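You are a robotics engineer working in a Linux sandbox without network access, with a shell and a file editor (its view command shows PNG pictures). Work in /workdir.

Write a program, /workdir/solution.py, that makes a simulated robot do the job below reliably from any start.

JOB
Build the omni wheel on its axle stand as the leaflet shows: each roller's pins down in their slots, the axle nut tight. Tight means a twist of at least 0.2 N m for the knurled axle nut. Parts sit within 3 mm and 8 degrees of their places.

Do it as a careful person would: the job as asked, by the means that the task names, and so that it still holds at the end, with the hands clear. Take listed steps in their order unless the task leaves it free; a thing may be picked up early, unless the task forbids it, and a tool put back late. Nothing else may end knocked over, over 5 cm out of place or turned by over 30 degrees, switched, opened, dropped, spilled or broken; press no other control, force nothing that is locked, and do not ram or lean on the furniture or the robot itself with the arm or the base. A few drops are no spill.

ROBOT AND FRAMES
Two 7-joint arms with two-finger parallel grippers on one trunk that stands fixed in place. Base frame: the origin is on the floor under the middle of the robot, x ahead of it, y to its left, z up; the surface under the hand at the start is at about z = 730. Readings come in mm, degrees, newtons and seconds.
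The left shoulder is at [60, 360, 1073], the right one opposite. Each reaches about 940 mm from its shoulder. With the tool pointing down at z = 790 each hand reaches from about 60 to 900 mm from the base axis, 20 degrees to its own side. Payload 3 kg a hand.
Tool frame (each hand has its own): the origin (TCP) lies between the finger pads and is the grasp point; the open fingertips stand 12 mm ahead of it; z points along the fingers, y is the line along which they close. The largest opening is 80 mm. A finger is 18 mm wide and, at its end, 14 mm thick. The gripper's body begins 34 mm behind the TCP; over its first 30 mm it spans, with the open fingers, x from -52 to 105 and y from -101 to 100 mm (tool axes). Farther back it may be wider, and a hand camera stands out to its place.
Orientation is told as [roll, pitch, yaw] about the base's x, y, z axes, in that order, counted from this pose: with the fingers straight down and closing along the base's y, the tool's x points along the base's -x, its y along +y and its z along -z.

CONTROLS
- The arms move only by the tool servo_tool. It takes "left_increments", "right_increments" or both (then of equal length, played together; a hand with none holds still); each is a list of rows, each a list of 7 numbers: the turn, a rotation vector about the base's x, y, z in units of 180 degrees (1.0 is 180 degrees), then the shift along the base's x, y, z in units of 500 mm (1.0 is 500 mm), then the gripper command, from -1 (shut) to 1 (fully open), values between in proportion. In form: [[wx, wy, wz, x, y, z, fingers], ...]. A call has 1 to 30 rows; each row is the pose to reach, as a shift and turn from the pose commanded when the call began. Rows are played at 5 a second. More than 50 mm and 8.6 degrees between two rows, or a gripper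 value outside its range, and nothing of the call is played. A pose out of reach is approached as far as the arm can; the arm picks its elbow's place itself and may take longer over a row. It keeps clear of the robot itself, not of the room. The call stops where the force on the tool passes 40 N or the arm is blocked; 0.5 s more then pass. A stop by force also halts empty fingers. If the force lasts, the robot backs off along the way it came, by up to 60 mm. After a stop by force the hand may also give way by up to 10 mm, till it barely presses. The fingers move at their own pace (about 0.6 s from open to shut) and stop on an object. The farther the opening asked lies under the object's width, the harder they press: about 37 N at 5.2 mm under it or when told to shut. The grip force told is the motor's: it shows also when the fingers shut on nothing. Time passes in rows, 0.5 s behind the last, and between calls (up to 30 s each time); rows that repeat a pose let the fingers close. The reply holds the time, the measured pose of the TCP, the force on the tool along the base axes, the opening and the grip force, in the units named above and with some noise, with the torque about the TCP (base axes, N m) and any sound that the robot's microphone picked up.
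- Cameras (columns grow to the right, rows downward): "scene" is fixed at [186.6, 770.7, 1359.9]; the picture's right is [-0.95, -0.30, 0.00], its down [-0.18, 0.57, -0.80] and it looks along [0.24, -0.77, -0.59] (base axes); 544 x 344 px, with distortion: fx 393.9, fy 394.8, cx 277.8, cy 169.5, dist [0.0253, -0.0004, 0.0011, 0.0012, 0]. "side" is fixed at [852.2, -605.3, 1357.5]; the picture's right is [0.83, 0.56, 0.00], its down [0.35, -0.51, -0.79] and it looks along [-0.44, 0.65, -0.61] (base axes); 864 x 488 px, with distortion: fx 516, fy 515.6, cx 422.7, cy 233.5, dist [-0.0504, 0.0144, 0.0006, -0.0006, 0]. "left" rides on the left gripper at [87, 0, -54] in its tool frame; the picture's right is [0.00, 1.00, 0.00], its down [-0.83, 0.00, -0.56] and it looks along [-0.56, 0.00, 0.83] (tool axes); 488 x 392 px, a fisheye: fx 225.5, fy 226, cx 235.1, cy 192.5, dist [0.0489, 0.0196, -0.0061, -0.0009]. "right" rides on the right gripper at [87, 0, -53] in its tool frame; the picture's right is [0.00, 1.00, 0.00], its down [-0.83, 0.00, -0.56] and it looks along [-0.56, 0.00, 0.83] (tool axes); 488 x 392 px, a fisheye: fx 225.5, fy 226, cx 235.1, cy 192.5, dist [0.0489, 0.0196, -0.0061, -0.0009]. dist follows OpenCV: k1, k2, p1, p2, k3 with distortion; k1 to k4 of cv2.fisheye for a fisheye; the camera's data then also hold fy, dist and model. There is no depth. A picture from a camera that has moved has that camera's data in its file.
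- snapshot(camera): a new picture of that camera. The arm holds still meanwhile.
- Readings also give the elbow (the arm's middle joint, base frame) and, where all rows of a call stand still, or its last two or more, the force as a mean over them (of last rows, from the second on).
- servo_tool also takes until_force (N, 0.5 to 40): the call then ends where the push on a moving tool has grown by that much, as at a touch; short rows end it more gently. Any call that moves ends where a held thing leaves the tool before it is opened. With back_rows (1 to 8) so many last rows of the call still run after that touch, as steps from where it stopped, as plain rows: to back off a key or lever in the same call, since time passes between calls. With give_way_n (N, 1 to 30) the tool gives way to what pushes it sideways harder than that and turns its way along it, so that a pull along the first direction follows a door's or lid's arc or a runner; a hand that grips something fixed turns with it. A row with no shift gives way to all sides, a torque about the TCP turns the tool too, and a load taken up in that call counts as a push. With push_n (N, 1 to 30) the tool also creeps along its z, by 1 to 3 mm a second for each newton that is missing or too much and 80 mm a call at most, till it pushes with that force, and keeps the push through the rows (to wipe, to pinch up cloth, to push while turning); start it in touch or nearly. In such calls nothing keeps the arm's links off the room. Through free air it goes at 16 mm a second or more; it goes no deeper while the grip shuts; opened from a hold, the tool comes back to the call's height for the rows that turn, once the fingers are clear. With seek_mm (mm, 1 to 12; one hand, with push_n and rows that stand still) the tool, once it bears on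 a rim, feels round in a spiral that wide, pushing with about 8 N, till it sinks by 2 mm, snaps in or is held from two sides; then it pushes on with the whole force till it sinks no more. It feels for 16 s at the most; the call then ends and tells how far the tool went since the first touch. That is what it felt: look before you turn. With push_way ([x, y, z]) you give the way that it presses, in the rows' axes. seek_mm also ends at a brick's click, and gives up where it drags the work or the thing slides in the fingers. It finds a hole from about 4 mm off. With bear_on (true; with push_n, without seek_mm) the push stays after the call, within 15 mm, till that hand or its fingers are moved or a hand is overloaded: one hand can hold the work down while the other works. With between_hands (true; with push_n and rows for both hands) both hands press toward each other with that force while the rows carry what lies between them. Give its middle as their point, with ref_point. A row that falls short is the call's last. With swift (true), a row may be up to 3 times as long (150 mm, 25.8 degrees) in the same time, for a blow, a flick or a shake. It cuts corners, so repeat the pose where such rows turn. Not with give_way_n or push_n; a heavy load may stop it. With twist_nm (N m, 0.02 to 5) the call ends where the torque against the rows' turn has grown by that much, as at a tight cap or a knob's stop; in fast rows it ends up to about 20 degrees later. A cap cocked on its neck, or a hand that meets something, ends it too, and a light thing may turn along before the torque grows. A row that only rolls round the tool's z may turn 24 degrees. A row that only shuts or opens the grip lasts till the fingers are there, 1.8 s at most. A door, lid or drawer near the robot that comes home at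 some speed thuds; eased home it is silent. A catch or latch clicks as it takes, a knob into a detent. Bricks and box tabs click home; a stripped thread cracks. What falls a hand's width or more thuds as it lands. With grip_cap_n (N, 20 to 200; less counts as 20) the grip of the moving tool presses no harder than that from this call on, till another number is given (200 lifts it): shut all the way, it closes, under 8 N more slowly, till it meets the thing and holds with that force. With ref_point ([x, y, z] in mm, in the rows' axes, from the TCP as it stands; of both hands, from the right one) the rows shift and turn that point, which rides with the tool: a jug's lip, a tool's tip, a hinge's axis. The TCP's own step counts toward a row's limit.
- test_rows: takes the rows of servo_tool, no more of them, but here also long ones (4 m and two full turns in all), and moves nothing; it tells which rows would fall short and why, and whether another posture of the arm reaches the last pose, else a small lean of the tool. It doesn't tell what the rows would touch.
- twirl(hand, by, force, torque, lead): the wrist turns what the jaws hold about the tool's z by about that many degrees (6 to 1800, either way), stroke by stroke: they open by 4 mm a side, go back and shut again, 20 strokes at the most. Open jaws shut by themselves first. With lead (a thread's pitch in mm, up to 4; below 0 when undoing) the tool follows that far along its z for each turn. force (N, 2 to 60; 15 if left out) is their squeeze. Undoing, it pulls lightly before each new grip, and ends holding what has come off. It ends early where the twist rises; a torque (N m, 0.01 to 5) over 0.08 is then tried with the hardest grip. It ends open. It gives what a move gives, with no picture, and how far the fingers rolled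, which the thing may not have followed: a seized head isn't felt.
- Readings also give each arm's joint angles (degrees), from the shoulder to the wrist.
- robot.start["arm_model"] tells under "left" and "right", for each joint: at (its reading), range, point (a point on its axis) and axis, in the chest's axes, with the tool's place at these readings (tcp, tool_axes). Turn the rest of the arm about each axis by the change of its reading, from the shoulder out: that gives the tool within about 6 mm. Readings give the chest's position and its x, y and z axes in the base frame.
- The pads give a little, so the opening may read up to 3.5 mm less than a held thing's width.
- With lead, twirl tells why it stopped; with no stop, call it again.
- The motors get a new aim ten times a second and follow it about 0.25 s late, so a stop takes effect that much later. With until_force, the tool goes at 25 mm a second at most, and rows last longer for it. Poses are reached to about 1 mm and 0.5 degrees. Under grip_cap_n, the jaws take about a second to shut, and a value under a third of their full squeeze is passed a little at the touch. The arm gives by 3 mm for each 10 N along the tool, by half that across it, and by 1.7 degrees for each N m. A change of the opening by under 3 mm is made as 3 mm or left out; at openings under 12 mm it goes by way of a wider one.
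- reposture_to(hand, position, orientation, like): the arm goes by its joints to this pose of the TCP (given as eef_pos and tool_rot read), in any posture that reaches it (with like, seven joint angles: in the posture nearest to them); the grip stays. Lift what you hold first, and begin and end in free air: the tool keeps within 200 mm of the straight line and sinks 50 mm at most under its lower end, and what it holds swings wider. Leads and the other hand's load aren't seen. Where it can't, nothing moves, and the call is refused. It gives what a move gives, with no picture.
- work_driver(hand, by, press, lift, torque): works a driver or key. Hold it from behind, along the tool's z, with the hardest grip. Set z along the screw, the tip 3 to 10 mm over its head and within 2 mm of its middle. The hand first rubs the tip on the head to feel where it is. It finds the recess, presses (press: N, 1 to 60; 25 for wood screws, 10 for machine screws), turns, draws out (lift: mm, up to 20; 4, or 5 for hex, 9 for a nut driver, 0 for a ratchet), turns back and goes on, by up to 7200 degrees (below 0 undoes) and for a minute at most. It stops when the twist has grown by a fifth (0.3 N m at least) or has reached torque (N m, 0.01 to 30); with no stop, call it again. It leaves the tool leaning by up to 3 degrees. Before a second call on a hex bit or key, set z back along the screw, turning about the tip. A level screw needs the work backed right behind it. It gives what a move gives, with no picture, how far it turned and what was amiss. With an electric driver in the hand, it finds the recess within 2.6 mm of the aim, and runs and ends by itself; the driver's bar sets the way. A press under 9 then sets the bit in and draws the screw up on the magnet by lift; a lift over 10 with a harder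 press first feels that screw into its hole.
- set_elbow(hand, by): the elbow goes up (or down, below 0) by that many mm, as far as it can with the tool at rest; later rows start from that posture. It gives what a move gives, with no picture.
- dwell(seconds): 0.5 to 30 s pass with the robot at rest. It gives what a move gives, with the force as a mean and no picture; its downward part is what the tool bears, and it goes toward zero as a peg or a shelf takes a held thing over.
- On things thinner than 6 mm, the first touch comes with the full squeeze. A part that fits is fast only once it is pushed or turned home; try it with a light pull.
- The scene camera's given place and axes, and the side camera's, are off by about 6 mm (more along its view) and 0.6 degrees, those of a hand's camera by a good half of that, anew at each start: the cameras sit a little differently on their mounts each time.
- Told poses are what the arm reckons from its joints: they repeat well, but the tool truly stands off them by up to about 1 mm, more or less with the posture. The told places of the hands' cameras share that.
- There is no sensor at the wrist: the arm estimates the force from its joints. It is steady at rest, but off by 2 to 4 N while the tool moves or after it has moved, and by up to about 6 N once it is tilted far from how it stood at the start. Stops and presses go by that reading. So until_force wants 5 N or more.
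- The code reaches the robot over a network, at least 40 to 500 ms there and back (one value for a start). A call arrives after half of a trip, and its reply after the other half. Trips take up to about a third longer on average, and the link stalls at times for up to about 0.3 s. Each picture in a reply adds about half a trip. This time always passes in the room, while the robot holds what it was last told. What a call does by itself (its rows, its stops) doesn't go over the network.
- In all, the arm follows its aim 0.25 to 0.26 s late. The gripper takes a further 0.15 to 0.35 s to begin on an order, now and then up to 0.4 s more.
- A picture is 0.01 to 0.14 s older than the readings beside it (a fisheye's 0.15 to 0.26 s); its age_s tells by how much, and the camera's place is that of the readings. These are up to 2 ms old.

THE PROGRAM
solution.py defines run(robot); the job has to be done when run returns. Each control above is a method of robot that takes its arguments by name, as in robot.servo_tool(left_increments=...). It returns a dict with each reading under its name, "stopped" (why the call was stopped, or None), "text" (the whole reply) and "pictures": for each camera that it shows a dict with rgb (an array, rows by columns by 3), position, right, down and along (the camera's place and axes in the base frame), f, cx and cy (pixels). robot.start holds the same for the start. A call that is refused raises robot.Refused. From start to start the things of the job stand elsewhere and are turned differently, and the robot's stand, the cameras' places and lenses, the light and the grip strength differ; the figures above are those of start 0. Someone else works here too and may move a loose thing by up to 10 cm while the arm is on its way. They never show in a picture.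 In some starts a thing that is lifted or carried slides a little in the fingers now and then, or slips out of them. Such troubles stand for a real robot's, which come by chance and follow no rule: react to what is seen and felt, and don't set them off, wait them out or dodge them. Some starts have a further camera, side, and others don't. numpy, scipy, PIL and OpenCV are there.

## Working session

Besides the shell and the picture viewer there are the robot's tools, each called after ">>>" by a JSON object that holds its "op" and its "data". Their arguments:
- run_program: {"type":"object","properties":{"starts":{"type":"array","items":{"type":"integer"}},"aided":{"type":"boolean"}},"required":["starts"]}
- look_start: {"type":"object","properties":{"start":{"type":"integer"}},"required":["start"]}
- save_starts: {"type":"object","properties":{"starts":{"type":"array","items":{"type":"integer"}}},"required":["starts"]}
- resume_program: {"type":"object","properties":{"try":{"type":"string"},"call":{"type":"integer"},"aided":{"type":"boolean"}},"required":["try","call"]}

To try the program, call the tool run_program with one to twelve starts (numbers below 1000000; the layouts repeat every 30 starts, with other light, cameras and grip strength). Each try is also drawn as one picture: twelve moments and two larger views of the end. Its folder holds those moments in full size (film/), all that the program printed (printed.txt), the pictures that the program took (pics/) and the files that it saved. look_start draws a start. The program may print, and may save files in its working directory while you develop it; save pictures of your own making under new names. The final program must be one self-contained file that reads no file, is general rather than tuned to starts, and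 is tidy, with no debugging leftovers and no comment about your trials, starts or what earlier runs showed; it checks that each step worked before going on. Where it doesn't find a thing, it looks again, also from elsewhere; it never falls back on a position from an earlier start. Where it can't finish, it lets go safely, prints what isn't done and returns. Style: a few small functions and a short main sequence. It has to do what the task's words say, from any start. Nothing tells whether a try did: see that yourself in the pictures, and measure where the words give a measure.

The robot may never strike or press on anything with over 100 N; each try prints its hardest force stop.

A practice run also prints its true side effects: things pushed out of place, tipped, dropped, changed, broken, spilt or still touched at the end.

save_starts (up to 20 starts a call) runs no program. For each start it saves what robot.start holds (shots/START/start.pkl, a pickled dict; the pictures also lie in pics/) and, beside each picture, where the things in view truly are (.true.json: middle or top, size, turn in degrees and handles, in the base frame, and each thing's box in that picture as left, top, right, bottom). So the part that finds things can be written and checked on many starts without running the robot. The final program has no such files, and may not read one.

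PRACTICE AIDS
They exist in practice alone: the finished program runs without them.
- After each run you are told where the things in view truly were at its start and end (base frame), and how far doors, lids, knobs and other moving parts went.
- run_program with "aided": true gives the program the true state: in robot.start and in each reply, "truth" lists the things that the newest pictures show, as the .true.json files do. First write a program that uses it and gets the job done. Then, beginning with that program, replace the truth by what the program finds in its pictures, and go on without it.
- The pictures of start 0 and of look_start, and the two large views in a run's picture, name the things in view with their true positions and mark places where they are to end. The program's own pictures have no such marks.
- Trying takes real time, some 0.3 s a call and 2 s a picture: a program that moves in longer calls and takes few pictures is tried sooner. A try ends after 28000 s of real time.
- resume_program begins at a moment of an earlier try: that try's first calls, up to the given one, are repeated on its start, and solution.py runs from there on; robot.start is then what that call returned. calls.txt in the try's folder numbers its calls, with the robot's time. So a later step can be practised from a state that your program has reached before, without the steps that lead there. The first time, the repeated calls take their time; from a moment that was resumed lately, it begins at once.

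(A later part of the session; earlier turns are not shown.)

```bash
cd /workdir; ls; wc -l src/*; cat runs/026_start6/log.txt | tail -80
```

```text
base.py
ed.py
exp.py
exp_full.py
exp_stack.py
fitdim.py
gam.py
geo.py
lib.py
mk.sh
mont.py
nut.py
old
pics
rs.py
runs
shots
show.py
sm.sh
solution.py
src
st.py
start0
t1.py
t10.py
t11.py
t12.py
t13.py
t2.py
t3.py
t4.py
t5.py
t6.py
t7.py
t8.py
t9.py
tab.py
tab2.py
v
   98 src/a_geom.py
  156 src/b_shapes.py
  117 src/c_view.py
   67 src/d_search.py
  149 src/e_arm.py
  169 src/f_bench.py
  288 src/g_work.py
   43 src/x_log.py
 1087 total
-1   TEXT taken [438.1 6.0 835.5 | r0.2 p0.3 y46.6] 38.7
0   TEXT taken [420.3 -620.2 1059.6 | r-0.1 p0.0 y-0.2] 38.1
4  wheel [-0.1  0.2  0.2 -0.1  0.1  0. ] 0.79
4  nut 0 0.5 0.74 true [438.0, 5.0, 822.0] y-117.0 t0 true [438.0, 5.0, 785.0] y113.0 t0
12 zero F[1.4, -0.4, -3.2] Tz -0.25 gf 0.1 t 1076.9
20 axial [[4.9, 2.6], [4.8, 7.2], [3.8, 8.9], [3.7, 13.2], [3.7, 18.2], [3.6, 21.5], [3.6, 26.9]]
25 zero F[0.9, 1.1, -2.4] Tz -0.27 gf 0.1 t 1093.9
33 axial [[4.7, 2.3], [4.7, 5.8], [3.9, 8.7], [3.7, 12.6], [3.6, 18.3], [3.5, 22.6], [3.5, 26.8]]
39  wheel [ 0.2 -0.3  0.2 -0.1  0.1 -0.1] 0.79
39  nut 1 0.5 0.7 true [438.0, 5.0, 822.0] y-117.0 t0 true [438.0, 5.0, 785.0] y113.0 t0
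43 fast F[-1.1, 1.3, 3.9] Tz -0.1 gf 22.5 t 1116.5
46  wheel [  0.    1.9  -0.   -0.    0.1 -12. ] 0.77
46  nut 2 0.0 0.77 true [436.0, 6.0, 822.0] y-130.0 t0 true [436.0, 6.0, 785.0] y101.0 t0
54 fast F[0.8, 2.1, 1.9] Tz -0.27 gf 21.8 t 1131.6
57  wheel [ 0.1  0.1  0.4 -0.1  0.1 -2. ] 0.75
57  nut 3 0.5 0.73 true [436.0, 6.0, 822.0] y-132.0 t0 true [436.0, 6.0, 785.0] y99.0 t0
66 top 15 [437.4 5.9 842.1 | r0.0 p0.1 y46.9] F[-3.3, 3.2, 16.9] Tz -0.17 gf 1.2 t 1148.4
67   turn [436.4 4.1 842.3 | r-0.1 p-0.0 y31.0] F[-3.6, -1.8, 15.9] Tz -0.28 gf 0.8 t 1149.6
68   turn [435.8 3.6 842.4 | r-0.1 p0.0 y14.8] F[-4.9, 1.3, 16.4] Tz -0.03 gf 0.1 t 1150.9
69   turn [435.9 3.7 842.4 | r-0.1 p-0.1 y-1.1] F[-4.0, 0.1, 16.1] Tz -0.08 gf 0.1 t 1152.1
73  wheel [ 0.5 -0.2  0.3 -0.2  0.1 -0.2] 0.76
73  nut 4 0.5 0.69 true [437.0, 6.0, 822.0] y-133.0 t0 true [437.0, 6.0, 785.0] y99.0 t0
86 top 24 [437.7 6.4 842.1 | r0.0 p0.1 y47.2] F[-4.8, 5.3, 23.7] Tz -0.09 gf 0.2 t 1175.3
87   TEXT stopped in row 2 (left hand): the force on the tool passed its limit at 40 N (the readings are from after the stop); the commanded pose is now the measured one [438.6 5.3 842.5 | r-0.1 p0.0 y43.4] 14.1
87   turn [438.6 5.3 842.5 | r-0.1 p0.0 y43.4] F[0.0, -1.2, -1.1] Tz -0.14 gf 0.1 t 1176.5
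88   turn [438.6 4.6 842.5 | r0.0 p-0.1 y27.3] F[0.9, -0.1, -2.8] Tz 0.04 gf 0.1 t 1177.7
89   turn [439.1 5.1 842.5 | r-0.0 p-0.1 y11.4] F[0.4, -0.3, -0.4] Tz 0.05 gf 0.0 t 1178.9
93  wheel [-0.1 -0.1  0.2 -0.1  0.1 -0. ] 0.78
93  nut 5 0.25 0.74 true [437.0, 6.0, 822.0] y-133.0 t0 true [437.0, 6.0, 785.0] y98.0 t0
108 top 30 [438.5 5.5 842.4 | r-0.1 p0.0 y46.9] F[-4.7, 6.1, 31.5] Tz -0.19 gf 3.7 t 1204.1
109   turn [437.9 2.7 842.2 | r-0.2 p0.0 y31.1] F[-4.8, -0.3, 28.9] Tz -0.05 gf 1.3 t 1205.3
110   TEXT stopped in row 2 (left hand): the force on the tool passed its limit at 40 N (the readings are from after the stop); the commanded pose is now the measured one [438.5 1.1 843.2 | r0.1 p0.1 y23.5] 14.4
110   turn [438.5 1.1 843.2 | r0.1 p0.1 y23.5] F[2.3, 0.5, 1.4] Tz -0.03 gf 0.1 t 1206.5
111   turn [438.4 1.7 842.4 | r-0.3 p-0.1 y7.3] F[0.9, 0.4, 0.9] Tz -0.23 gf 0.0 t 1207.7
115  wheel [ 0.3 -0.3  0.  -0.2  0.1 -0.1] 0.75
115  nut 6 0.25 0.68 true [437.0, 6.0, 822.0] y-134.0 t0 true [437.0, 6.0, 785.0] y98.0 t0
129 top 30 [438.7 5.6 842.2 | r-0.1 p-0.1 y47.0] F[-2.9, 7.0, 31.6] Tz -0.12 gf 3.5 t 1232.2
130   TEXT stopped in row 2 (left hand): the force on the tool passed its limit at 40 N (the readings are from after the stop); the commanded pose is now the measured one [438.7 3.9 842.5 | r0.2 p-0.1 y39.1] 14.1
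130   turn [438.7 3.9 842.5 | r0.2 p-0.1 y39.1] F[1.7, 0.5, -0.2] Tz -0.09 gf 0.1 t 1233.3
131   turn [438.8 3.8 842.5 | r0.1 p-0.2 y22.9] F[0.6, -0.4, -0.6] Tz -0.06 gf 0.0 t 1234.7
132   turn [439.2 3.9 842.5 | r0.1 p0.2 y6.6] F[0.3, -0.2, -0.3] Tz -0.16 gf 0.2 t 1235.8
136  wheel [-0.2 -0.1  0.3 -0.1  0.   0. ] 0.75
136  nut 7 0.25 0.7 true [437.0, 6.0, 822.0] y-134.0 t0 true [437.0, 6.0, 785.0] y98.0 t0
146    elbow [-24 -18 -11 139  -4  58 -33] [-0.7 -0.6  0.  -0.1 -0.2  0.2]
```

```bash
cd /workdir; cat src/a_geom.py src/b_shapes.py src/c_view.py
```

```text
"""Builds the omni wheel: carrier, four rollers, double carrier, four rollers, cover, nut.

Poses are 4 x 4 matrices in mm. A hand's own frame has z up when the fingers point down, the
fingers closing along y and the camera on the -x side. Every part is measured by fitting the
edges of its model to the pictures of a hand camera, where it lies, in the fingers and in place.
"""
from itertools import product

import cv2
import numpy as np
from numpy.linalg import inv, norm
from scipy import ndimage
from scipy.spatial.transform import Rotation

TABLE, BOARD = 730.0, 742.0     # heights of the two surfaces
TIP = 12.0                      # the fingertips stand this far under the TCP
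CLEAR = 868.0                   # at this height the hand and its load pass over the axle
NEAR, FAR = 222.0, 708.0        # between these distances from its shoulder a wrist works
LEANS = (-25, 48)               # how far a hand can pitch just over the table
OPEN = 39.0                     # the opening that goes round any part and fits into the wheel
LEAD, THREAD = 1.25, 8.3        # the nut's way down in one turn, and in all
TWIST = 0.35                    # N m; the 0.2 that is asked, and what the arm's reading may be off


class Mishap(Exception):
    """Something didn't go as planned; the step may be tried again."""


class Failed(Exception):
    """A step can't be finished."""


# ---------------------------------------------------------------- geometry

def pose(at=(0, 0, 0), yaw=0.0, pitch=0.0, roll=0.0):
    T = np.eye(4)
    T[:3, :3] = Rotation.from_euler("xyz", [roll, pitch, yaw], degrees=True).as_matrix()
    T[:3, 3] = at
    return T


def nudged(T, shift=(0, 0, 0), turn=(0, 0, 0)):
    """T shifted, and turned about its own origin, in the axes that it is given in."""
    T = T.copy()
    T[:3, :3] = Rotation.from_rotvec(turn, degrees=True).as_matrix() @ T[:3, :3]
    T[:3, 3] += shift
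    return T


def raised(T, by):
    return nudged(T, (0, 0, by))


def backed(T, by):
    """T shifted along its own z."""
    return T @ pose((0, 0, by))


def between(A, B):
    """The shift and the turn (degrees) that take A to B, as six numbers."""
    return np.r_[B[:3, 3] - A[:3, 3], Rotation.from_matrix(B[:3, :3] @ A[:3, :3].T).as_rotvec(degrees=True)]


def slid(A, B):
    """A brought to B as far as sliding and turning on a level surface do it."""
    x, y, _, _, _, yaw = between(A, B)
    return nudged(A, (x, y, 0), (0, 0, yaw))


def apart(A, B):
    return norm(A[:2, 3] - B[:2, 3])


def carry(T, points):
    return points @ T[:3, :3].T + T[:3, 3]


def unit(v):
    return v / (norm(v, axis=-1, keepdims=True) + 1e-9)


def heading(v):
    return np.degrees(np.arctan2(v[1], v[0]))


def tilt(T):
    return np.degrees(np.arccos(np.clip(T[2, 2], -1, 1)))


def uppermost(T):
    """T turned about its own y till its z points up as far as it can."""
    return T @ pose(pitch=heading(T[2, 2::-2]))


def wrap(angle, period=360.0):
    return (angle + period / 2) % period - period / 2


# ---------------------------------------------------------------- models of the parts

def circle(radius, corners=14):
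    a = np.linspace(0, 2 * np.pi, max(corners, int(3 * radius)), endpoint=False)
    return radius * np.c_[np.cos(a), np.sin(a)]


def hoop(radius, z, corners=14):
    ring = circle(radius, corners)
    return [((*a, z), (*b, z)) for a, b in zip(ring, np.roll(ring, 1, 0))]


def box(x0, x1, y0, y1):
    return np.array([(x0, y0), (x1, y0), (x1, y1), (x0, y1)], float)


def spokes(yaw, slots=False):
    """A plate's outline: four stepped notches, the first of them towards yaw."""
    side = [(15.5, 10), (28.6, 10), (28.6, 16.75)]
    if slots:
        side += [(37.15, 16.75), (37.15, 22.1), (41.85, 22.1), (41.85, 16.75)]
    a = np.radians(np.linspace(20.1, 69.9, 20))
    quarter = np.vstack([side, 48.72 * np.c_[np.cos(a), np.sin(a)], np.array(side)[::-1, ::-1]])
    return np.vstack([quarter @ pose(yaw=yaw + 90 * k)[:2, :2].T for k in range(4)])


def is_corner(before, point, after):
    return unit(point - before) @ unit(after - point) < 0.8


class Shape:
    """A solid of prisms (outlines, bottom, top) and a turned profile (radius, z), with its edges.

    A lying shape has the profile's axis along its y.
    """

    def __init__(self, prisms=(), profile=(), bore=0.0, lines=(), lying=False):
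        self.layers, self.profile, self.bore, lines = [], np.array(profile, float), bore, list(lines)
        self.lying, self.axes = lying, [0, 2, 1] if lying else [0, 1, 2]
        for rings, bottom, top in prisms:
            mask = np.zeros((1024, 1024), np.uint8)
            cv2.fillPoly(mask, [np.int32((ring * 4 + 512) * 16) for ring in rings], 1, shift=4)
            self.layers.append((mask > 0, bottom, top))
            for ring in rings:
                for before, a, b in zip(np.roll(ring, 1, 0), ring, np.roll(ring, -1, 0)):
                    lines += [((*a, z), (*b, z)) for z in (bottom, top)]
                    if is_corner(before, a, b):
                        lines.append(((*a, bottom), (*a, top)))
        for before, (r, z), after in zip(self.profile, self.profile[1:], self.profile[2:]):
            if is_corner(before, np.array([r, z]), after):
                lines += hoop(r, z)
        points, ways = [], []
        for a, b in np.array(lines, float)[..., self.axes]:
            n = max(1, round(norm(b - a) / 2))
            points += [a + (b - a) * (k + 0.5) / n for k in range(n)]
            ways += [unit(b - a)] * n
        points, ways = np.array(points), np.array(ways)
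        u = unit(np.cross(ways, (1e-4, 0, 1)))
        around = [u * np.cos(a) + np.cross(ways, u) * np.sin(a) for a in np.radians(np.arange(22.5, 360, 45))]
        crease = sum(self.contains(points + 0.9 * way).astype(int) for way in around) != 4
        self.points, self.ways = points[crease], ways[crease]

    def contains(self, points):
        x, y, z = (points[..., k] for k in self.axes)
        inside = np.zeros(z.shape, bool)
        col, row = (np.clip(v * 4 + 512.5, 0, 1023).astype(int) for v in (x, y))
        for mask, bottom, top in self.layers:
            inside |= mask[row, col] & (z > bottom) & (z <= top)
        if len(self.profile):
            inside |= np.hypot(x, y) < np.interp(z, self.profile[:, 1], self.profile[:, 0], 0, 0) - 0.1
        return inside & (np.hypot(x, y) >= self.bore)

    def lowest(self, T):
        cloud = np.mgrid[-50:51, -50:51, -11.25:23].reshape(3, -1).T
        return carry(T, cloud[self.contains(cloud)])[:, 2].min() - 0.5

    def hides(self, points, eye):
        steps = np.geomspace(1.2, 100, 50)[:, None]
        return self.contains(points[:, None] + unit(eye - points)[:, None] * steps).any(1)

    def edges(self, eye):
        """Points on the creases and silhouettes that are seen from eye, and their directions."""
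        points, ways, e = [self.points], [self.ways], eye[self.axes]
        for (r0, z0), (r1, z1) in zip(self.profile, self.profile[1:]):
            if z1 - z0 < 1:
                continue
            slope = (r1 - r0) / (z1 - z0)
            z = np.arange(z0 + 0.5, z1, 1.0)
            r = r0 + slope * (z - z0)
            cos = (r + slope * (e[2] - z)) / (np.hypot(*e[:2]) + 1e-9)
            r, z, cos = (v[abs(cos) < 1] for v in (r, z, cos))
            for side in (-1, 1):
                a = np.radians(heading(e)) + side * np.arccos(cos)
                points.append(np.c_[r * np.cos(a), r * np.sin(a), z][:, self.axes])
                ways.append(np.c_[slope * np.cos(a), slope * np.sin(a), np.ones(len(a))][:, self.axes])
        points, ways = np.vstack(points), np.vstack(ways)
        seen = ~self.hides(points, eye)
        return points[seen], ways[seen]


class Part(Shape):
    """A shape with what is needed to find it, keep clear of it and take it.

    tint: the logarithm of its red and of its blue over its green
    outlines, level: what it looks like from above, and how high over the surface
    period: the turn after which it is the same
    bulk: the room that it takes: two boxes at +-x, by x, their half sides, rounding and top
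    grip: the hand's pose when it holds the part for mounting
    rest: the height of its origin over the surface
    """

    def __init__(self, name, tint, outlines, level, period, bulk, grip=None, rest=0.0, **solid):
        super().__init__(**solid)
        self.name, self.tint, self.outlines, self.level = name, tint, outlines, level
        self.period, self.bulk, self.grip, self.rest = period, bulk, grip, rest
        self.turns, self.rolls = [pose(yaw=yaw) for yaw in range(0, 360, period)], rest > 0


HOLE, SHAFT = box(-6.37, 6.37, -6.37, 6.37), box(-6, 6, -6, 6)
BARREL = np.array([(10.15 - 2.65 * (z / 16) ** 2, z) for z in range(-16, 17, 2)])
BEDS = (-63, -21, 21, 63)       # where the rollers lie along a rack
RAIL_CUTS = [-75, *(bed + side for bed in BEDS for side in (-2.5, 2.5)), 75]
RAILS = [box(x, x + 5, -75, 75) for x in (-21.8, 16.8)]
RAIL_TOPS = [box(x, x + 5, *RAIL_CUTS[k:k + 2]) for x in (-21.8, 16.8) for k in range(0, 10, 2)]

STAND = Part("axle stand", (0, 0), [circle(42)], 12, 90, (0, 0, 0, 9, 86), prisms=[([SHAFT], 22, 68)],
             profile=[(0, 0), (42, 0), (42, 12), (13.9, 12), (13.9, 22), (4, 22), (4, 86), (0, 86)],
             lines=[((*corner, 68), (*corner * 0.77, 71)) for corner in SHAFT])
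CARRIER = Part("roller carrier", (-0.8, 0), [spokes(0), HOLE], 13.9, 90, (0, 0, 0, 49, 13.9), pose((0, 0, 16.9)),
               prisms=[([spokes(0), HOLE], 0, 8.7), ([spokes(0, True), HOLE], 8.7, 13.9)])
DOUBLE = Part("double carrier", (0, -0.04), [spokes(45), HOLE], 20.8, 90, (0, 0, 0, 49, 20.8), pose((0, 0, 22.8), 45),
              prisms=[([spokes(0), HOLE], 0, 6.9), ([spokes(45), HOLE], 6.9, 15.6),
                      ([spokes(45, True), HOLE], 15.6, 20.8)])
COVER = Part("cover", (0.18, -1.0), [spokes(45), HOLE], 6.8, 90, (0, 0, 0, 49, 15.8), pose((0, 0, 20.3), 45),
             prisms=[([spokes(45), HOLE], 0, 6.8), ([circle(14), HOLE], 6.8, 15.8)])
NUT = Part("axle nut", (1.0, -0.15), [circle(12.7)], 8, 15, (0, 0, 0, 13, 12), pose((0, 0, 10)), 7.5,
           profile=[(0, -7.5), (8, -7.5), (8, -2.5), (12.7, -2.5), (12.7, 7.5), (0, 7.5)],
           bore=4.2, lines=hoop(4.2, -7.5, 40) + hoop(4.2, 7.5, 40))
ROLLER = Part("roller", (0, 0), [np.vstack([BARREL, -BARREL])], 10.1, 180, (0, 0, 8, 10, 10), pose((0, 0, 15.9)), 10.1,
              profile=[(0, -21.5), (1.9, -21.5), (1.9, -16), *BARREL, (1.9, 16), (1.9, 21.5), (0, 21.5)], lying=True)
RACK = Part("roller rack", (0.12, -0.2), RAIL_TOPS, 14, 180, (19.3, 2.5, 75, 0, 14),
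            prisms=[(RAILS, 0, 9), (RAIL_TOPS, 9, 14)])
MAT = Part("project board", (-0.2, 0.25), [box(-160, 160, -320, 320)], 0, 180, (0, 160, 320, 0, 0),
           lines=hoop(1, 0))


def rollers(height, yaw):
    return [(ROLLER, pose(yaw=yaw + 90 * k) @ pose((39.5, 0, height))) for k in range(4)]


# The leaflet's steps: each part with its seat in the stand's frame. The nut's is where its thread begins.
NUT_HOME = pose((0, 0, 80))
STEPS = [(CARRIER, pose((0, 0, 22))), *rollers(32.7, 0), (DOUBLE, pose((0, 0, 35.9))), *rollers(53.5, 45),
         (COVER, pose((0, 0, 56.7))), (NUT, raised(NUT_HOME, THREAD))]


# ---------------------------------------------------------------- measuring in pictures

# How far a fit may shift and turn a thing.
SLIDING, FLAT = (3, 3, 0.1, 0.1, 0.1, 3), (6, 6, 1, 0.5, 0.5, 6)
SNUG, NEARBY, LOOSE = (1, 1, 1, 2, 2, 2), (3, 3, 3, 3, 3, 3), (6, 6, 6, 25, 25, 25)


class View:
    """A picture of a hand's camera, with the hand's pose, opening and load at that moment."""

    def __init__(self, picture, hand, gap, mount, load=()):
        self.picture, self.hand, self.gap, self.mount, self.load = picture, hand, gap, mount, load
        self.rgb = cv2.GaussianBlur(picture["rgb"].astype(np.float32), (0, 0), 0.6)
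        self.told = np.eye(4)
        self.told[:3] = np.array([picture[k] for k in ("right", "down", "along", "position")]).T

    def camera(self):
        return self.told @ self.mount

    def project(self, points, camera=None):
        """Pixels of points in the base frame, by the fisheye model."""
        q = carry(inv(self.camera() if camera is None else camera), points)
        p, r = self.picture, np.hypot(q[..., 0], q[..., 1]) + 1e-9
        a = np.arctan2(r, q[..., 2])
        scale = a * np.polyval([*p["dist"][::-1], 1], np.minimum(a * a, 2)) / r
        return np.stack([p["f"] * q[..., 0] * scale + p["cx"], p["fy"] * q[..., 1] * scale + p["cy"]], -1)

    def shows(self, points):
        """Which points lie in the picture and aren't hidden by the hand."""
        camera, pixels = self.camera(), self.project(points)
        shown = ((pixels > 4) & (pixels < np.array(self.rgb.shape[1::-1]) - 5)).all(-1)
        shown &= unit(points - camera[:3, 3]) @ camera[:3, 2] > 0.52
        eye = carry(inv(self.hand), camera[:3, 3])
        rays = carry(inv(self.hand), points) - eye
        for x in (-9.5, -3, 3, 9.5):
            share = (x - eye[0]) / np.maximum(rays[..., 0], 1e-6)
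            y, z = abs(eye[1] + share * rays[..., 1]) - self.gap / 2, eye[2] + share * rays[..., 2]
            finger = (z > -TIP - 1) & (y > -1) & (y < 15 + np.maximum(0, z - 3))
            shown &= ~((share < 1) & (finger | (z > 24)))
        return shown

    def sample(self, pixels):
        return cv2.remap(self.rgb, pixels.astype(np.float32), None, cv2.INTER_CUBIC)

    def match(self, shape, T, reach, screens=()):
        """For each visible edge point: the point, its normal, the picture's edge near it, and its strength."""
        eye = self.camera()[:3, 3]
        points, ways = shape.edges(carry(inv(T), eye))
        shown = self.shows(carry(T, points))
        for other, place in [*screens, *(held for held in self.load if held[0] is not shape)]:
            shown &= ~other.hides(carry(inv(place) @ T, points), carry(inv(place), eye))
        points, ways = points[shown], ways[shown]
        pixels = self.project(carry(T, points))
        along = unit(self.project(carry(T, points + 0.1 * ways)) - pixels)
        normals = along[:, ::-1] * (1, -1)
        if not len(points):
            return points, normals, pixels, np.zeros(0)
        steps = np.arange(-reach - 1, reach + 1.1, 0.5)
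        line = pixels[:, None] + normals[:, None] * steps[:, None]
        left, middle, right = (self.sample(line + side * along[:, None]) for side in (-1, 0, 1))
        mean = (left + middle + right) / 3
        slope = norm(mean[:, 2:] - mean[:, :-2], axis=2)
        before, at, after = slope[:, :-2], slope[:, 1:-1], slope[:, 2:]
        strength = ((at > before) & (at >= after)) * np.maximum(0, at - norm(right - left, axis=2)[:, 2:-2] / 2)
        places = steps[2:-2] + 0.25 * (before - after) / np.minimum(before - 2 * at + after, -1e-6)
        best = np.arange(len(points)), (strength * np.exp(-1.5 * (steps[2:-2] / reach) ** 2)).argmax(1)
        return points, normals, pixels + np.clip(places[best], -reach, reach)[:, None] * normals, strength[best]


def agreement(views, shape, T, screens=()):
    """The share of the model's visible edges that the pictures show in their place."""
    hits = []
    for view in views:
        points, _, found, strength = view.match(shape, T, 2.5, screens)
        hits += list((norm(view.project(carry(T, points)) - found, axis=1) < 0.9) * np.clip(strength / 3 - 0.5, 0, 1))
    return float(np.sum(hits) / max(len(hits), 25 * len(views)))


def fit(views, shape, start, spread, reaches=(7, 5, 3, 2, 2), screens=(), calibrate=False):
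    """The pose near start at which the shape's edges lie on the pictures' edges.

    spread tells how far the pose may be off (three shifts, three turns). With calibrate, the
    camera's seat on the hand is corrected along with it.
    """
    T, mount = start, views[0].mount
    n = 12 if calibrate else 6
    prior = 1 / np.r_[spread, 4, 4, 4, 0.5, 0.5, 0.5][:n] ** 2

    def misfit(step):
        step = np.r_[step, np.zeros(12 - n)]
        place, seat = nudged(T, step[:3], step[3:6]), nudged(mount, step[6:9], step[9:])
        return np.concatenate([((view.project(carry(place, points), view.told @ seat) - found) * normals).sum(1)
                               for view, (points, normals, found, _) in zip(views, matches)])

    for reach in reaches:
        matches = [view.match(shape, T, reach, screens) for view in views]
        trust = np.clip((np.concatenate([m[3] for m in matches]) - 2) / 12, 0, 1) * (2 / reach) ** 2
        step, error = np.zeros(n), misfit(np.zeros(n))
        J = np.array([misfit(1e-3 * way) - error for way in np.eye(n)]).T / 1e-3
        drift = np.r_[between(start, T), between(np.eye(4), mount)][:n]
        for width in np.geomspace(reach, reach / 3, 6):
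            weight = trust / (1 + ((error + J @ step) / width) ** 2) ** 2
            step = -np.linalg.solve(J.T @ (J * weight[:, None]) + np.diag(prior), J.T @ (weight * error) + prior * drift)
        T = nudged(T, step[:3], step[3:6])
        if calibrate:
            mount[:] = nudged(mount, step[6:9], step[9:])
    return uppermost(T) if shape.lying else T


def refit(view, shape, start, spread, screens=()):
    """The pose of a thing that may have shifted a little, and how well the picture bears it out."""
    fits = [fit([view], shape, start, spread, reaches, screens) for reaches in ((3, 2, 2), (12, 8, 5, 3, 2, 2))]
    scores = [agreement([view], shape, T, screens) for T in fits]
    best = int(scores[1] > scores[0] + 0.05)
    return fits[best], scores[best]
```

```bash
cd /workdir; cat src/d_search.py src/e_arm.py src/f_bench.py
```

```text
# ---------------------------------------------------------------- finding things

def grid(middle, half, cell):
    x, y = np.meshgrid(*(np.arange(m - h, m + h, cell) for m, h in zip(middle, half)), indexing="ij")
    return np.stack([x, y, np.full(x.shape, middle[2])], -1)


def flattened(views, points):
    """The pictures laid onto a level grid: their tints, and their edge directions as doubled angles."""
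    tints, edges, total = 0, 0, 1e-3
    for view in views:
        flat = np.log(np.maximum(view.sample(view.project(points)), 0) + 8)
        doubled = ((cv2.Sobel(flat, -1, 0, 1) + 1j * cv2.Sobel(flat, -1, 1, 0)) ** 2).sum(-1)
        weight = view.shows(points) * unit(view.camera()[:3, 3] - points)[..., 2] ** 4
        tints = tints + weight[..., None] * (flat[..., [0, 2]] - flat[..., [1]])
        edges = edges + weight * doubled / (abs(doubled) + 0.3)
        total = total + weight
    return tints / total[..., None], edges / total


def template(outlines, yaw, cell):
    """Turned outlines on a grid: the area within them, and their normals as doubled angles."""
    half = int(norm(np.vstack(outlines), axis=1).max() / cell) + 3
    rings = [ring @ pose(yaw=yaw)[:2, :2].T / cell + half for ring in outlines]
    area, rim = np.zeros((2 * half + 1,) * 2), np.zeros((2 * half + 1,) * 2, complex)
    cv2.fillPoly(area, [np.int32(16 * ring[:, ::-1]) for ring in rings], 1, shift=4)
    for ring in rings:
        sides = np.roll(ring, 1, 0) - ring
        doubled = -(sides @ (1, 1j)) ** 2 / norm(sides, axis=1)
        n = int(2 * norm(sides, axis=1).max()) + 1
        spots = ring + sides * (np.arange(n)[:, None, None] + 0.5) / n
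        np.add.at(rim, tuple(spots.round().astype(int).T), doubled[:, None] / n)
    return area / area.sum(), ndimage.gaussian_filter(rim / abs(rim).sum(), 0.6)


def sightings(views, part, near, half, cell, yaws=None):
    """The level poses round near at which the part's outline and colour show, the likeliest first."""
    points = grid(raised(near, part.level - part.rest)[:3, 3], half, cell)
    yaws = np.arange(0, part.period, 5) if yaws is None else yaws
    tints, edges = flattened(views, points)
    off_colour = np.clip(norm(cv2.blur(tints, (3, 3)) - part.tint, axis=-1) - 0.1 - 0.3 * norm(part.tint), 0, 1)
    scores = []
    for yaw in yaws:
        area, rim = template(part.outlines, yaw, cell)
        pairs = (edges.real, rim.real), (edges.imag, rim.imag), (off_colour, -area)
        scores.append(sum(cv2.filter2D(layer, -1, kernel, borderType=cv2.BORDER_REPLICATE) for layer, kernel in pairs))
    score, turn = np.max(scores, 0), np.argmax(scores, 0)
    peaks = map(tuple, np.argwhere((score == ndimage.maximum_filter(score, int(30 / cell))) & (score > 0.1)))
    peaks = sorted(peaks, key=lambda peak: -score[peak])
    return [raised(pose(points[peak], yaws[turn[peak]]), part.rest - part.level) for peak in peaks]


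def best_fit(views, part, guess, screens):
    """The part's pose near guess, however it lies, and how well the pictures bear it out."""
    def vacant(T):
        return all(norm(between(T, place)[:3]) > 10 for other, place in screens if other is part)

    seen = next(filter(vacant, sightings(views, part, guess, (45, 45), 1.5)), guess)
    ray = sum(unit(view.camera()[:3, 3] - seen[:3, 3]) for view in views)
    ways = {STAND: [pose(yaw=yaw) for yaw in range(0, 90, 15)],
            RACK: [pose((0, y, 0)) for y in (-42, 0, 42)],
            NUT: [pose((0, 0, 0), *way) for way in [(0, 0), (0, 180), *product(range(0, 360, 45), (40, 90, 140))]]}
    starts = [nudged(seen, -depth * ray / ray[2]) @ way for way in ways.get(part, [pose()]) for depth in (0, 9)]
    fits = [fit(views, part, start, LOOSE, (9, 7, 5, 3, 2, 2), screens) for start in (guess, *starts)]
    return max(((T, vacant(T) * agreement(views, part, T, screens)) for T in fits), key=lambda pair: pair[1])


# ---------------------------------------------------------------- the arms

class Arm:
    """One arm: aim is its commanded pose, at its measured one, and load lies at grip in the hand."""

    def __init__(self, robot, name):
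        self.robot, self.name, self.side = robot, name, 1 if name == "left" else -1
        self.mount, self.load, self.grip = np.eye(4), None, None
        self.read(robot.start)
        self.aim, self.opening = self.at, OPEN

    def read(self, reply):
        roll, pitch, yaw = reply[self.name + "_tool_rot"]
        self.at = pose(reply[self.name + "_eef_pos"], yaw, pitch, roll)
        self.gap, self.joints = reply[self.name + "_finger_gap"], reply[self.name + "_joint angles"]
        self.push = reply[self.name + "_ft_force"][2]
        if self.load:
            self.load.T = self.at @ self.grip

    def outward(self, T):
        """From the shoulder to where the hand meets the arm."""
        return backed(T, 210)[:3, 3] - (60, 360 * self.side, 1073)

    def stretch(self, T):
        """The distance from the shoulder to the wrist, which sits beside the hand's axis."""
        x, y, z = self.outward(T) @ T[:3, :3]
        return np.hypot(np.hypot(x, y) - 88, z)

    def ease(self, T):
        """How far a pose lies within the arm's range, and clear of the other shoulder."""
        across = apart(backed(T, 210), pose((60, -360 * self.side, 0))) - 215
        return min((self.stretch(T) - NEAR) / 2, FAR - self.stretch(T), across)

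    def within(self, T):
        """T, shifted level into the arm's range if need be."""
        return nudged(T, unit(self.outward(T) * (1, 1, 0)) * (np.clip(self.stretch(T), NEAR, FAR) - self.stretch(T)))

    def mid_yaw(self, T):
        return heading(self.outward(T)) - 45 * self.side

    def angles(self, T):
        """Yaw, pitch and roll, the yaw counted as the wrist can turn."""
        roll, pitch, yaw = Rotation.from_matrix(T[:3, :3]).as_euler("xyz", degrees=True)
        return np.array([self.mid_yaw(T) + wrap(yaw - self.mid_yaw(T)), pitch, roll])

    def wound(self, T):
        """How far the wrist is turned from its middle."""
        return self.angles(T)[0] - self.mid_yaw(T)

    def play(self, poses, **options):
        """Plays poses through the servo; tells why it was stopped."""
        for k in range(0, len(poses), 22):
            steps = [between(self.aim, T) for T in poses[k:k + 22]]
            rows = [np.r_[step[3:] / 180, step[:3] / 500, self.opening / 40 - 1].tolist() for step in steps]
            reply = self.robot.servo_tool(**{self.name + "_increments": rows}, **options)
            self.read(reply)
            short = "out of reach" in reply["text"]
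            self.aim = self.at if reply["stopped"] or short else poses[k:k + 22][-1]
            if self.load and self.gap < 8:
                self.load.T, self.load = pose((*self.at[:2, 3], BOARD + self.load.part.rest)), None
                raise Mishap("it slipped out of the fingers")
            if short:
                raise Mishap("the hand can't get there")
            if reply["stopped"]:
                return reply["stopped"]

    def move(self, *goals, speed=180.0):
        """Goes straight from goal to goal at speed (mm/s)."""
        marks, poses = [np.r_[T[:3, 3], self.angles(T)] for T in (self.aim, *goals)], []
        for a, b in zip(marks, marks[1:]):
            n = int(max(norm((b - a)[:3]) * 5 / speed, abs(b - a)[3:].sum() / 8)) + 1
            poses += [self.within(pose(v[:3], *v[3:])) for v in np.linspace(a, b, n + 1)[1:]]
            poses.append(poses[-1])
        stopped = self.play(poses)
        if stopped:
            raise Mishap(stopped)

    def travel(self, T):
        """Goes up, across over everything on the board, and down to T."""
        if not self.opening and not self.load:
            self.fingers(OPEN)
        start, end = (raised(P, max(0, CLEAR - P[2, 3])) for P in (self.aim, T))
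        self.move(start, end, T, speed=100 if self.load else 180)
        for _ in range(3):
            if abs(self.joints[2]) > 30:
                self.read(self.robot.set_elbow(hand=self.name, by=200))
                dbg('   elbow', np.round(self.joints).astype(int), between(self.aim, self.at).round(1))

    def settle(self, T):
        """Goes to a pose nearby and works off what is left of the error."""
        self.move(T, speed=60)
        for _ in range(4):
            error = between(self.at, T)
            if norm(error[:3]) < 0.4 and norm(error[3:]) < 0.6:
                break
            self.move(nudged(self.aim, 0.7 * error[:3], 0.7 * error[3:]))
        if norm(between(self.at, T)) > 3:
            raise Mishap("the hand can't get there")
        self.aim = T

    def lower(self, T):
        """Feels its way down to T in short steps; tells how far short of it the hand was held up."""
        start, way, push = self.aim, between(self.aim, T), min(self.push, 6)
        for share in np.linspace(0, 1, int(norm(way[:3]) / 3.6) + 2)[1:]:
            self.move(nudged(start, share * way[:3], share * way[3:]), speed=20)
            dbg('   step', round(self.at[2, 3] - self.aim[2, 3], 1), round(self.push - push, 1), round(self.aim[2, 3] - T[2, 3], 1))
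            if self.at[2, 3] - self.aim[2, 3] > 1.8 and self.push - push > 6:
                break
        return self.at[2, 3] - T[2, 3]

    def reaches(self, T, height):
        """Comes down on T from that height; tells whether the hand got there."""
        self.settle(backed(T, height))
        left = self.lower(T)
        dbg(' lower' if self.load else ' reach', round(left, 1), F())
        return left < 2.3

    def screw(self, by, twist, press=0.0):
        """Turns clockwise along the thread, and press mm deeper; tells whether that much twist stopped it."""
        shares = np.linspace(0, 1, int(by / 8) + 2)[1:]
        poses = [self.aim @ pose((0, 0, -share * (LEAD * by / 360 + press)), -share * by) for share in shares]
        stopped = self.play(poses, twist_nm=twist)
        if stopped and "torque" not in stopped:
            raise Mishap(stopped)
        return bool(stopped)

    def fingers(self, opening):
        self.opening = opening
        if opening:
            self.load = None
        self.move(self.aim)

    def tangled(self):
        return abs(self.joints[2]) > 60

    def park(self):
        """Goes aside, and there brings the elbow back up if it has wandered."""
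        self.travel(pose((420, 620 * self.side, 1060)))
        if self.tangled():
            dbg('untangle', self.joints)
            self.read(self.robot.reposture_to(hand=self.name, position=self.aim[:3, 3].tolist(),
                                              orientation=[0, 0, 0], like=[-36, -20, 0, 140, 0, 60, -36]))
            self.aim = self.at

    def look(self):
        picture = self.robot.snapshot(camera=self.name)["pictures"][self.name]
        return View(picture, self.at, self.gap, self.mount, [(self.load.part, self.load.T)] if self.load else [])


# ---------------------------------------------------------------- what lies where

SWEEPS = [(0, 540, 1010), (1, 540, 1010), (0, 420, 940), (1, 420, 940)]     # arm, x and z of a row of looks


def hand_points(H, opening=OPEN):
    """Points on the undersides of the fingers, the hand's body and its camera."""
    rows = [((-9, 0, 9), opening / 2 + np.array([0, 5, 10, 14]), -TIP), ((-9, 9), [opening / 2 + 22], 10),
            (range(-32, 33, 8), range(5, 102, 8), 34), (range(-105, 53, 12), (0, 15, 30), 38.5)]
    return carry(H, np.array([(x, side * y, z) for xs, ys, z in rows for x in xs for y in ys for side in (-1, 1)]))


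class Thing:
    """A part, where it was last seen, whether that is known closely, and the grips tried on it."""

    def __init__(self, part, T, sure=False):
        self.part, self.T, self.sure, self.tried = part, T, sure, []


class Bench:
    """The arms, the loose things, and the wheel as far as it is built."""

    def __init__(self, robot):
        self.arms = [Arm(robot, "left"), Arm(robot, "right")]
        self.arm, self.board, self.stand = self.arms[1], None, None
        self.things, self.built = [], [(STAND, pose())]

    def use(self, arm):
        """One arm works at a time; the other waits aside."""
        if arm is not self.arm and not self.arm.load:
            self.arm.park()
            self.arm = arm
        return self.arm

    def use_at(self, T):
        return self.use(max(self.arms, key=lambda arm: min(arm.ease(pose(T[:3, 3])), 40) + (arm is self.arm)))

    def wheel(self):
        return [(part, self.stand.T @ seat) for part, seat in self.built]

    def top(self):
        """The uppermost plate, or the bare stand, and its seat."""
        return [(part, seat) for part, seat in self.built if not part.rolls][-1]

    def others(self, thing):
        """Everything but thing, as parts and poses."""
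        loose = [(other.part, other.T) for other in self.things if other not in (thing, self.stand, self.arm.load)]
        return loose + (self.wheel() if self.stand not in (None, thing) else [])

    def screens(self, thing, T):
        """What may hide some of a thing at T; for the stand, some of its uppermost plate."""
        if thing is self.stand:
            return [(part, T @ seat) for part, seat in self.built if part is not self.top()[0]]
        return [(part, place) for part, place in self.others(thing) if apart(place, T) < 90]

    def room(self, points, thing=None, board=True):
        """How far the points stay from everything but thing; a gap above a thing counts tenfold."""
        gaps = [10 * (points[:, 2].min() - TABLE)]
        for part, T in [(MAT, self.board)] * board + self.others(thing):
            x, *half, rounding, top = part.bulk
            p = carry(inv(T), points)
            beside = norm(np.maximum(abs(abs(p[:, :2]) - (x, 0)) - half, 0), axis=1) - rounding
            gaps.append(np.maximum(beside, 10 * (p[:, 2] - top)).min())
        return min(gaps)

    def cost(self, arm, H, thing, opening=OPEN):
        """How awkward a hand pose is: cramped, far out, leaning or near the leaflet; infinite if barred."""
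        points = hand_points(H, opening)
        room = self.room(points, thing)
        if room < 2 or arm.ease(H) < 0 or abs(arm.wound(H)) > 145 or tilt(H) > LEANS[1] + 1:
            return np.inf
        return 0.03 * points[:, 0].max() + 0.1 * tilt(H) + 0.02 * abs(arm.wound(H)) - min(room, 20) - min(arm.ease(H), 40) / 3

    def sweep(self, arm, x, z):
        arm, views = self.use(self.arms[arm]), []
        for y in (320, 140, -40, -220):
            arm.travel(pose((x, y * arm.side, z), 0, 20))
            views.append(arm.look())
        return views

    def candidates(self, views, part, thing=None, height=0.0):
        """Where on and round the board the views show the part, leaving out what else is known."""
        yaws = heading(self.board[:, 0]) + np.arange(-1, 2) if part is RACK else None
        found = sightings(views, part, raised(self.board, part.rest + height), (230, 430), 2, yaws)
        return [T for T in found if all(apart(T, place) > 20 for other, place in self.others(thing) if other is not RACK)]

    def circle(self, T, yaws=(-30, 30, 90)):
        """Pictures of a place from several sides, from as near as there is room."""
        arm = self.use_at(T)
        middle = pose(T[:3, 3], arm.mid_yaw(pose(T[:3, 3])))
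        hands = [middle @ pose(yaw=yaw * arm.side) @ pose((25, 0, 55)) for yaw in yaws]
        if arm.load or apart(T, self.stand.T) < 170:
            hands = [raised(H, max(0, CLEAR - H[2, 3])) for H in hands]
        arm.travel(hands[0])
        views = [arm.look()]
        for H in hands[1:]:
            arm.move(H)
            views.append(arm.look())
        return views


def survey(bench):
    """Finds the board and the rough places of everything on it."""
    wanted = [CARRIER, COVER, DOUBLE, NUT, STAND, RACK, RACK]
    for sweep in SWEEPS:
        views = bench.sweep(*sweep)
        boards = sightings(views, MAT, pose((500, 50, BOARD)), (330, 540), 3, np.arange(-10, 11))
        bench.things, bench.stand = [], None
        for bench.board in boards[:1]:
            for part in dict.fromkeys(wanted):
                bench.things += [Thing(part, T) for T in bench.candidates(views, part)[:wanted.count(part)]]
        if len(bench.things) == len(wanted):
            bench.stand = bench.things[wanted.index(STAND)]
            return
    raise Failed("not all parts are to be seen")


def calibrate(bench, arm):
    """Learns how the camera sits on the hand from a flat thing seen from three sides."""
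    flat = [thing for thing in bench.things if thing.part in (CARRIER, COVER, RACK)]
    for thing in sorted(flat, key=lambda thing: -min(arm.ease(thing.T), apart(thing.T, bench.stand.T) - 100)):
        bench.use(arm)
        views = bench.circle(thing.T, (-60, 20, 100))
        T = fit(views, thing.part, thing.T, FLAT, (12, 9, 7, 5, 3, 2, 2), calibrate=True)
        dbg('calibrate', arm.name, thing.part.name, S(T), between(pose(), arm.mount).round(2), [round(agreement([view], thing.part, T), 2) for view in views])
        if all(agreement([view], thing.part, T) > 0.55 for view in views):
            return
        arm.mount[:] = pose()
    raise Failed(f"the {arm.name} camera shows no part clearly")


def guesses(bench, thing, part, seat):
    """Where to look: first where the thing was, then wherever new sweeps show something like it."""
    yield thing.T @ seat
    for sweep in SWEEPS:
        yield from bench.candidates(bench.sweep(*sweep), part, thing, seat[2, 3])[:2]


def at_rest(part, T):
    """A measured pose made level if it nearly is, and then put on the surface that it nearly lies on."""
    if tilt(T) > (10 if part.rolls else 2.5):
        return T
    heights = [surface + part.rest for surface in (BOARD, TABLE) if abs(surface + part.rest - T[2, 3]) < 2.5]
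    return pose((*T[:2, 3], (heights + [T[2, 3]])[0]), heading(T[:, 0]))


def locate(bench, thing):
    """Measures a thing from close by; the stand is measured by the uppermost plate on it."""
    part, seat = bench.top() if thing is bench.stand else (thing.part, pose())
    for guess in guesses(bench, thing, part, seat):
        views = bench.circle(guess)
        T, score = best_fit(views, part, guess, bench.screens(thing, guess @ inv(seat)))
        dbg('locate', part.name, views[0].n, S(T), round(score, 2), TR(part, T))
        if score > (0.4 if part is ROLLER else 0.5):
            T = min((T @ turn @ inv(seat) for turn in part.turns), key=lambda P: norm(between(thing.T, P)))
            thing.T, thing.sure = at_rest(thing.part, T), True
            return
    raise Failed(f"the {thing.part.name} isn't to be found")


def take_stock(bench):
    survey(bench)
    for arm in bench.arms:
        calibrate(bench, arm)
    for rack in [thing for thing in bench.things if thing.part is RACK]:
        locate(bench, rack)
        bench.things += [Thing(ROLLER, rack.T @ pose((0, bed, 11), 90), True) for bed in BEDS]
```

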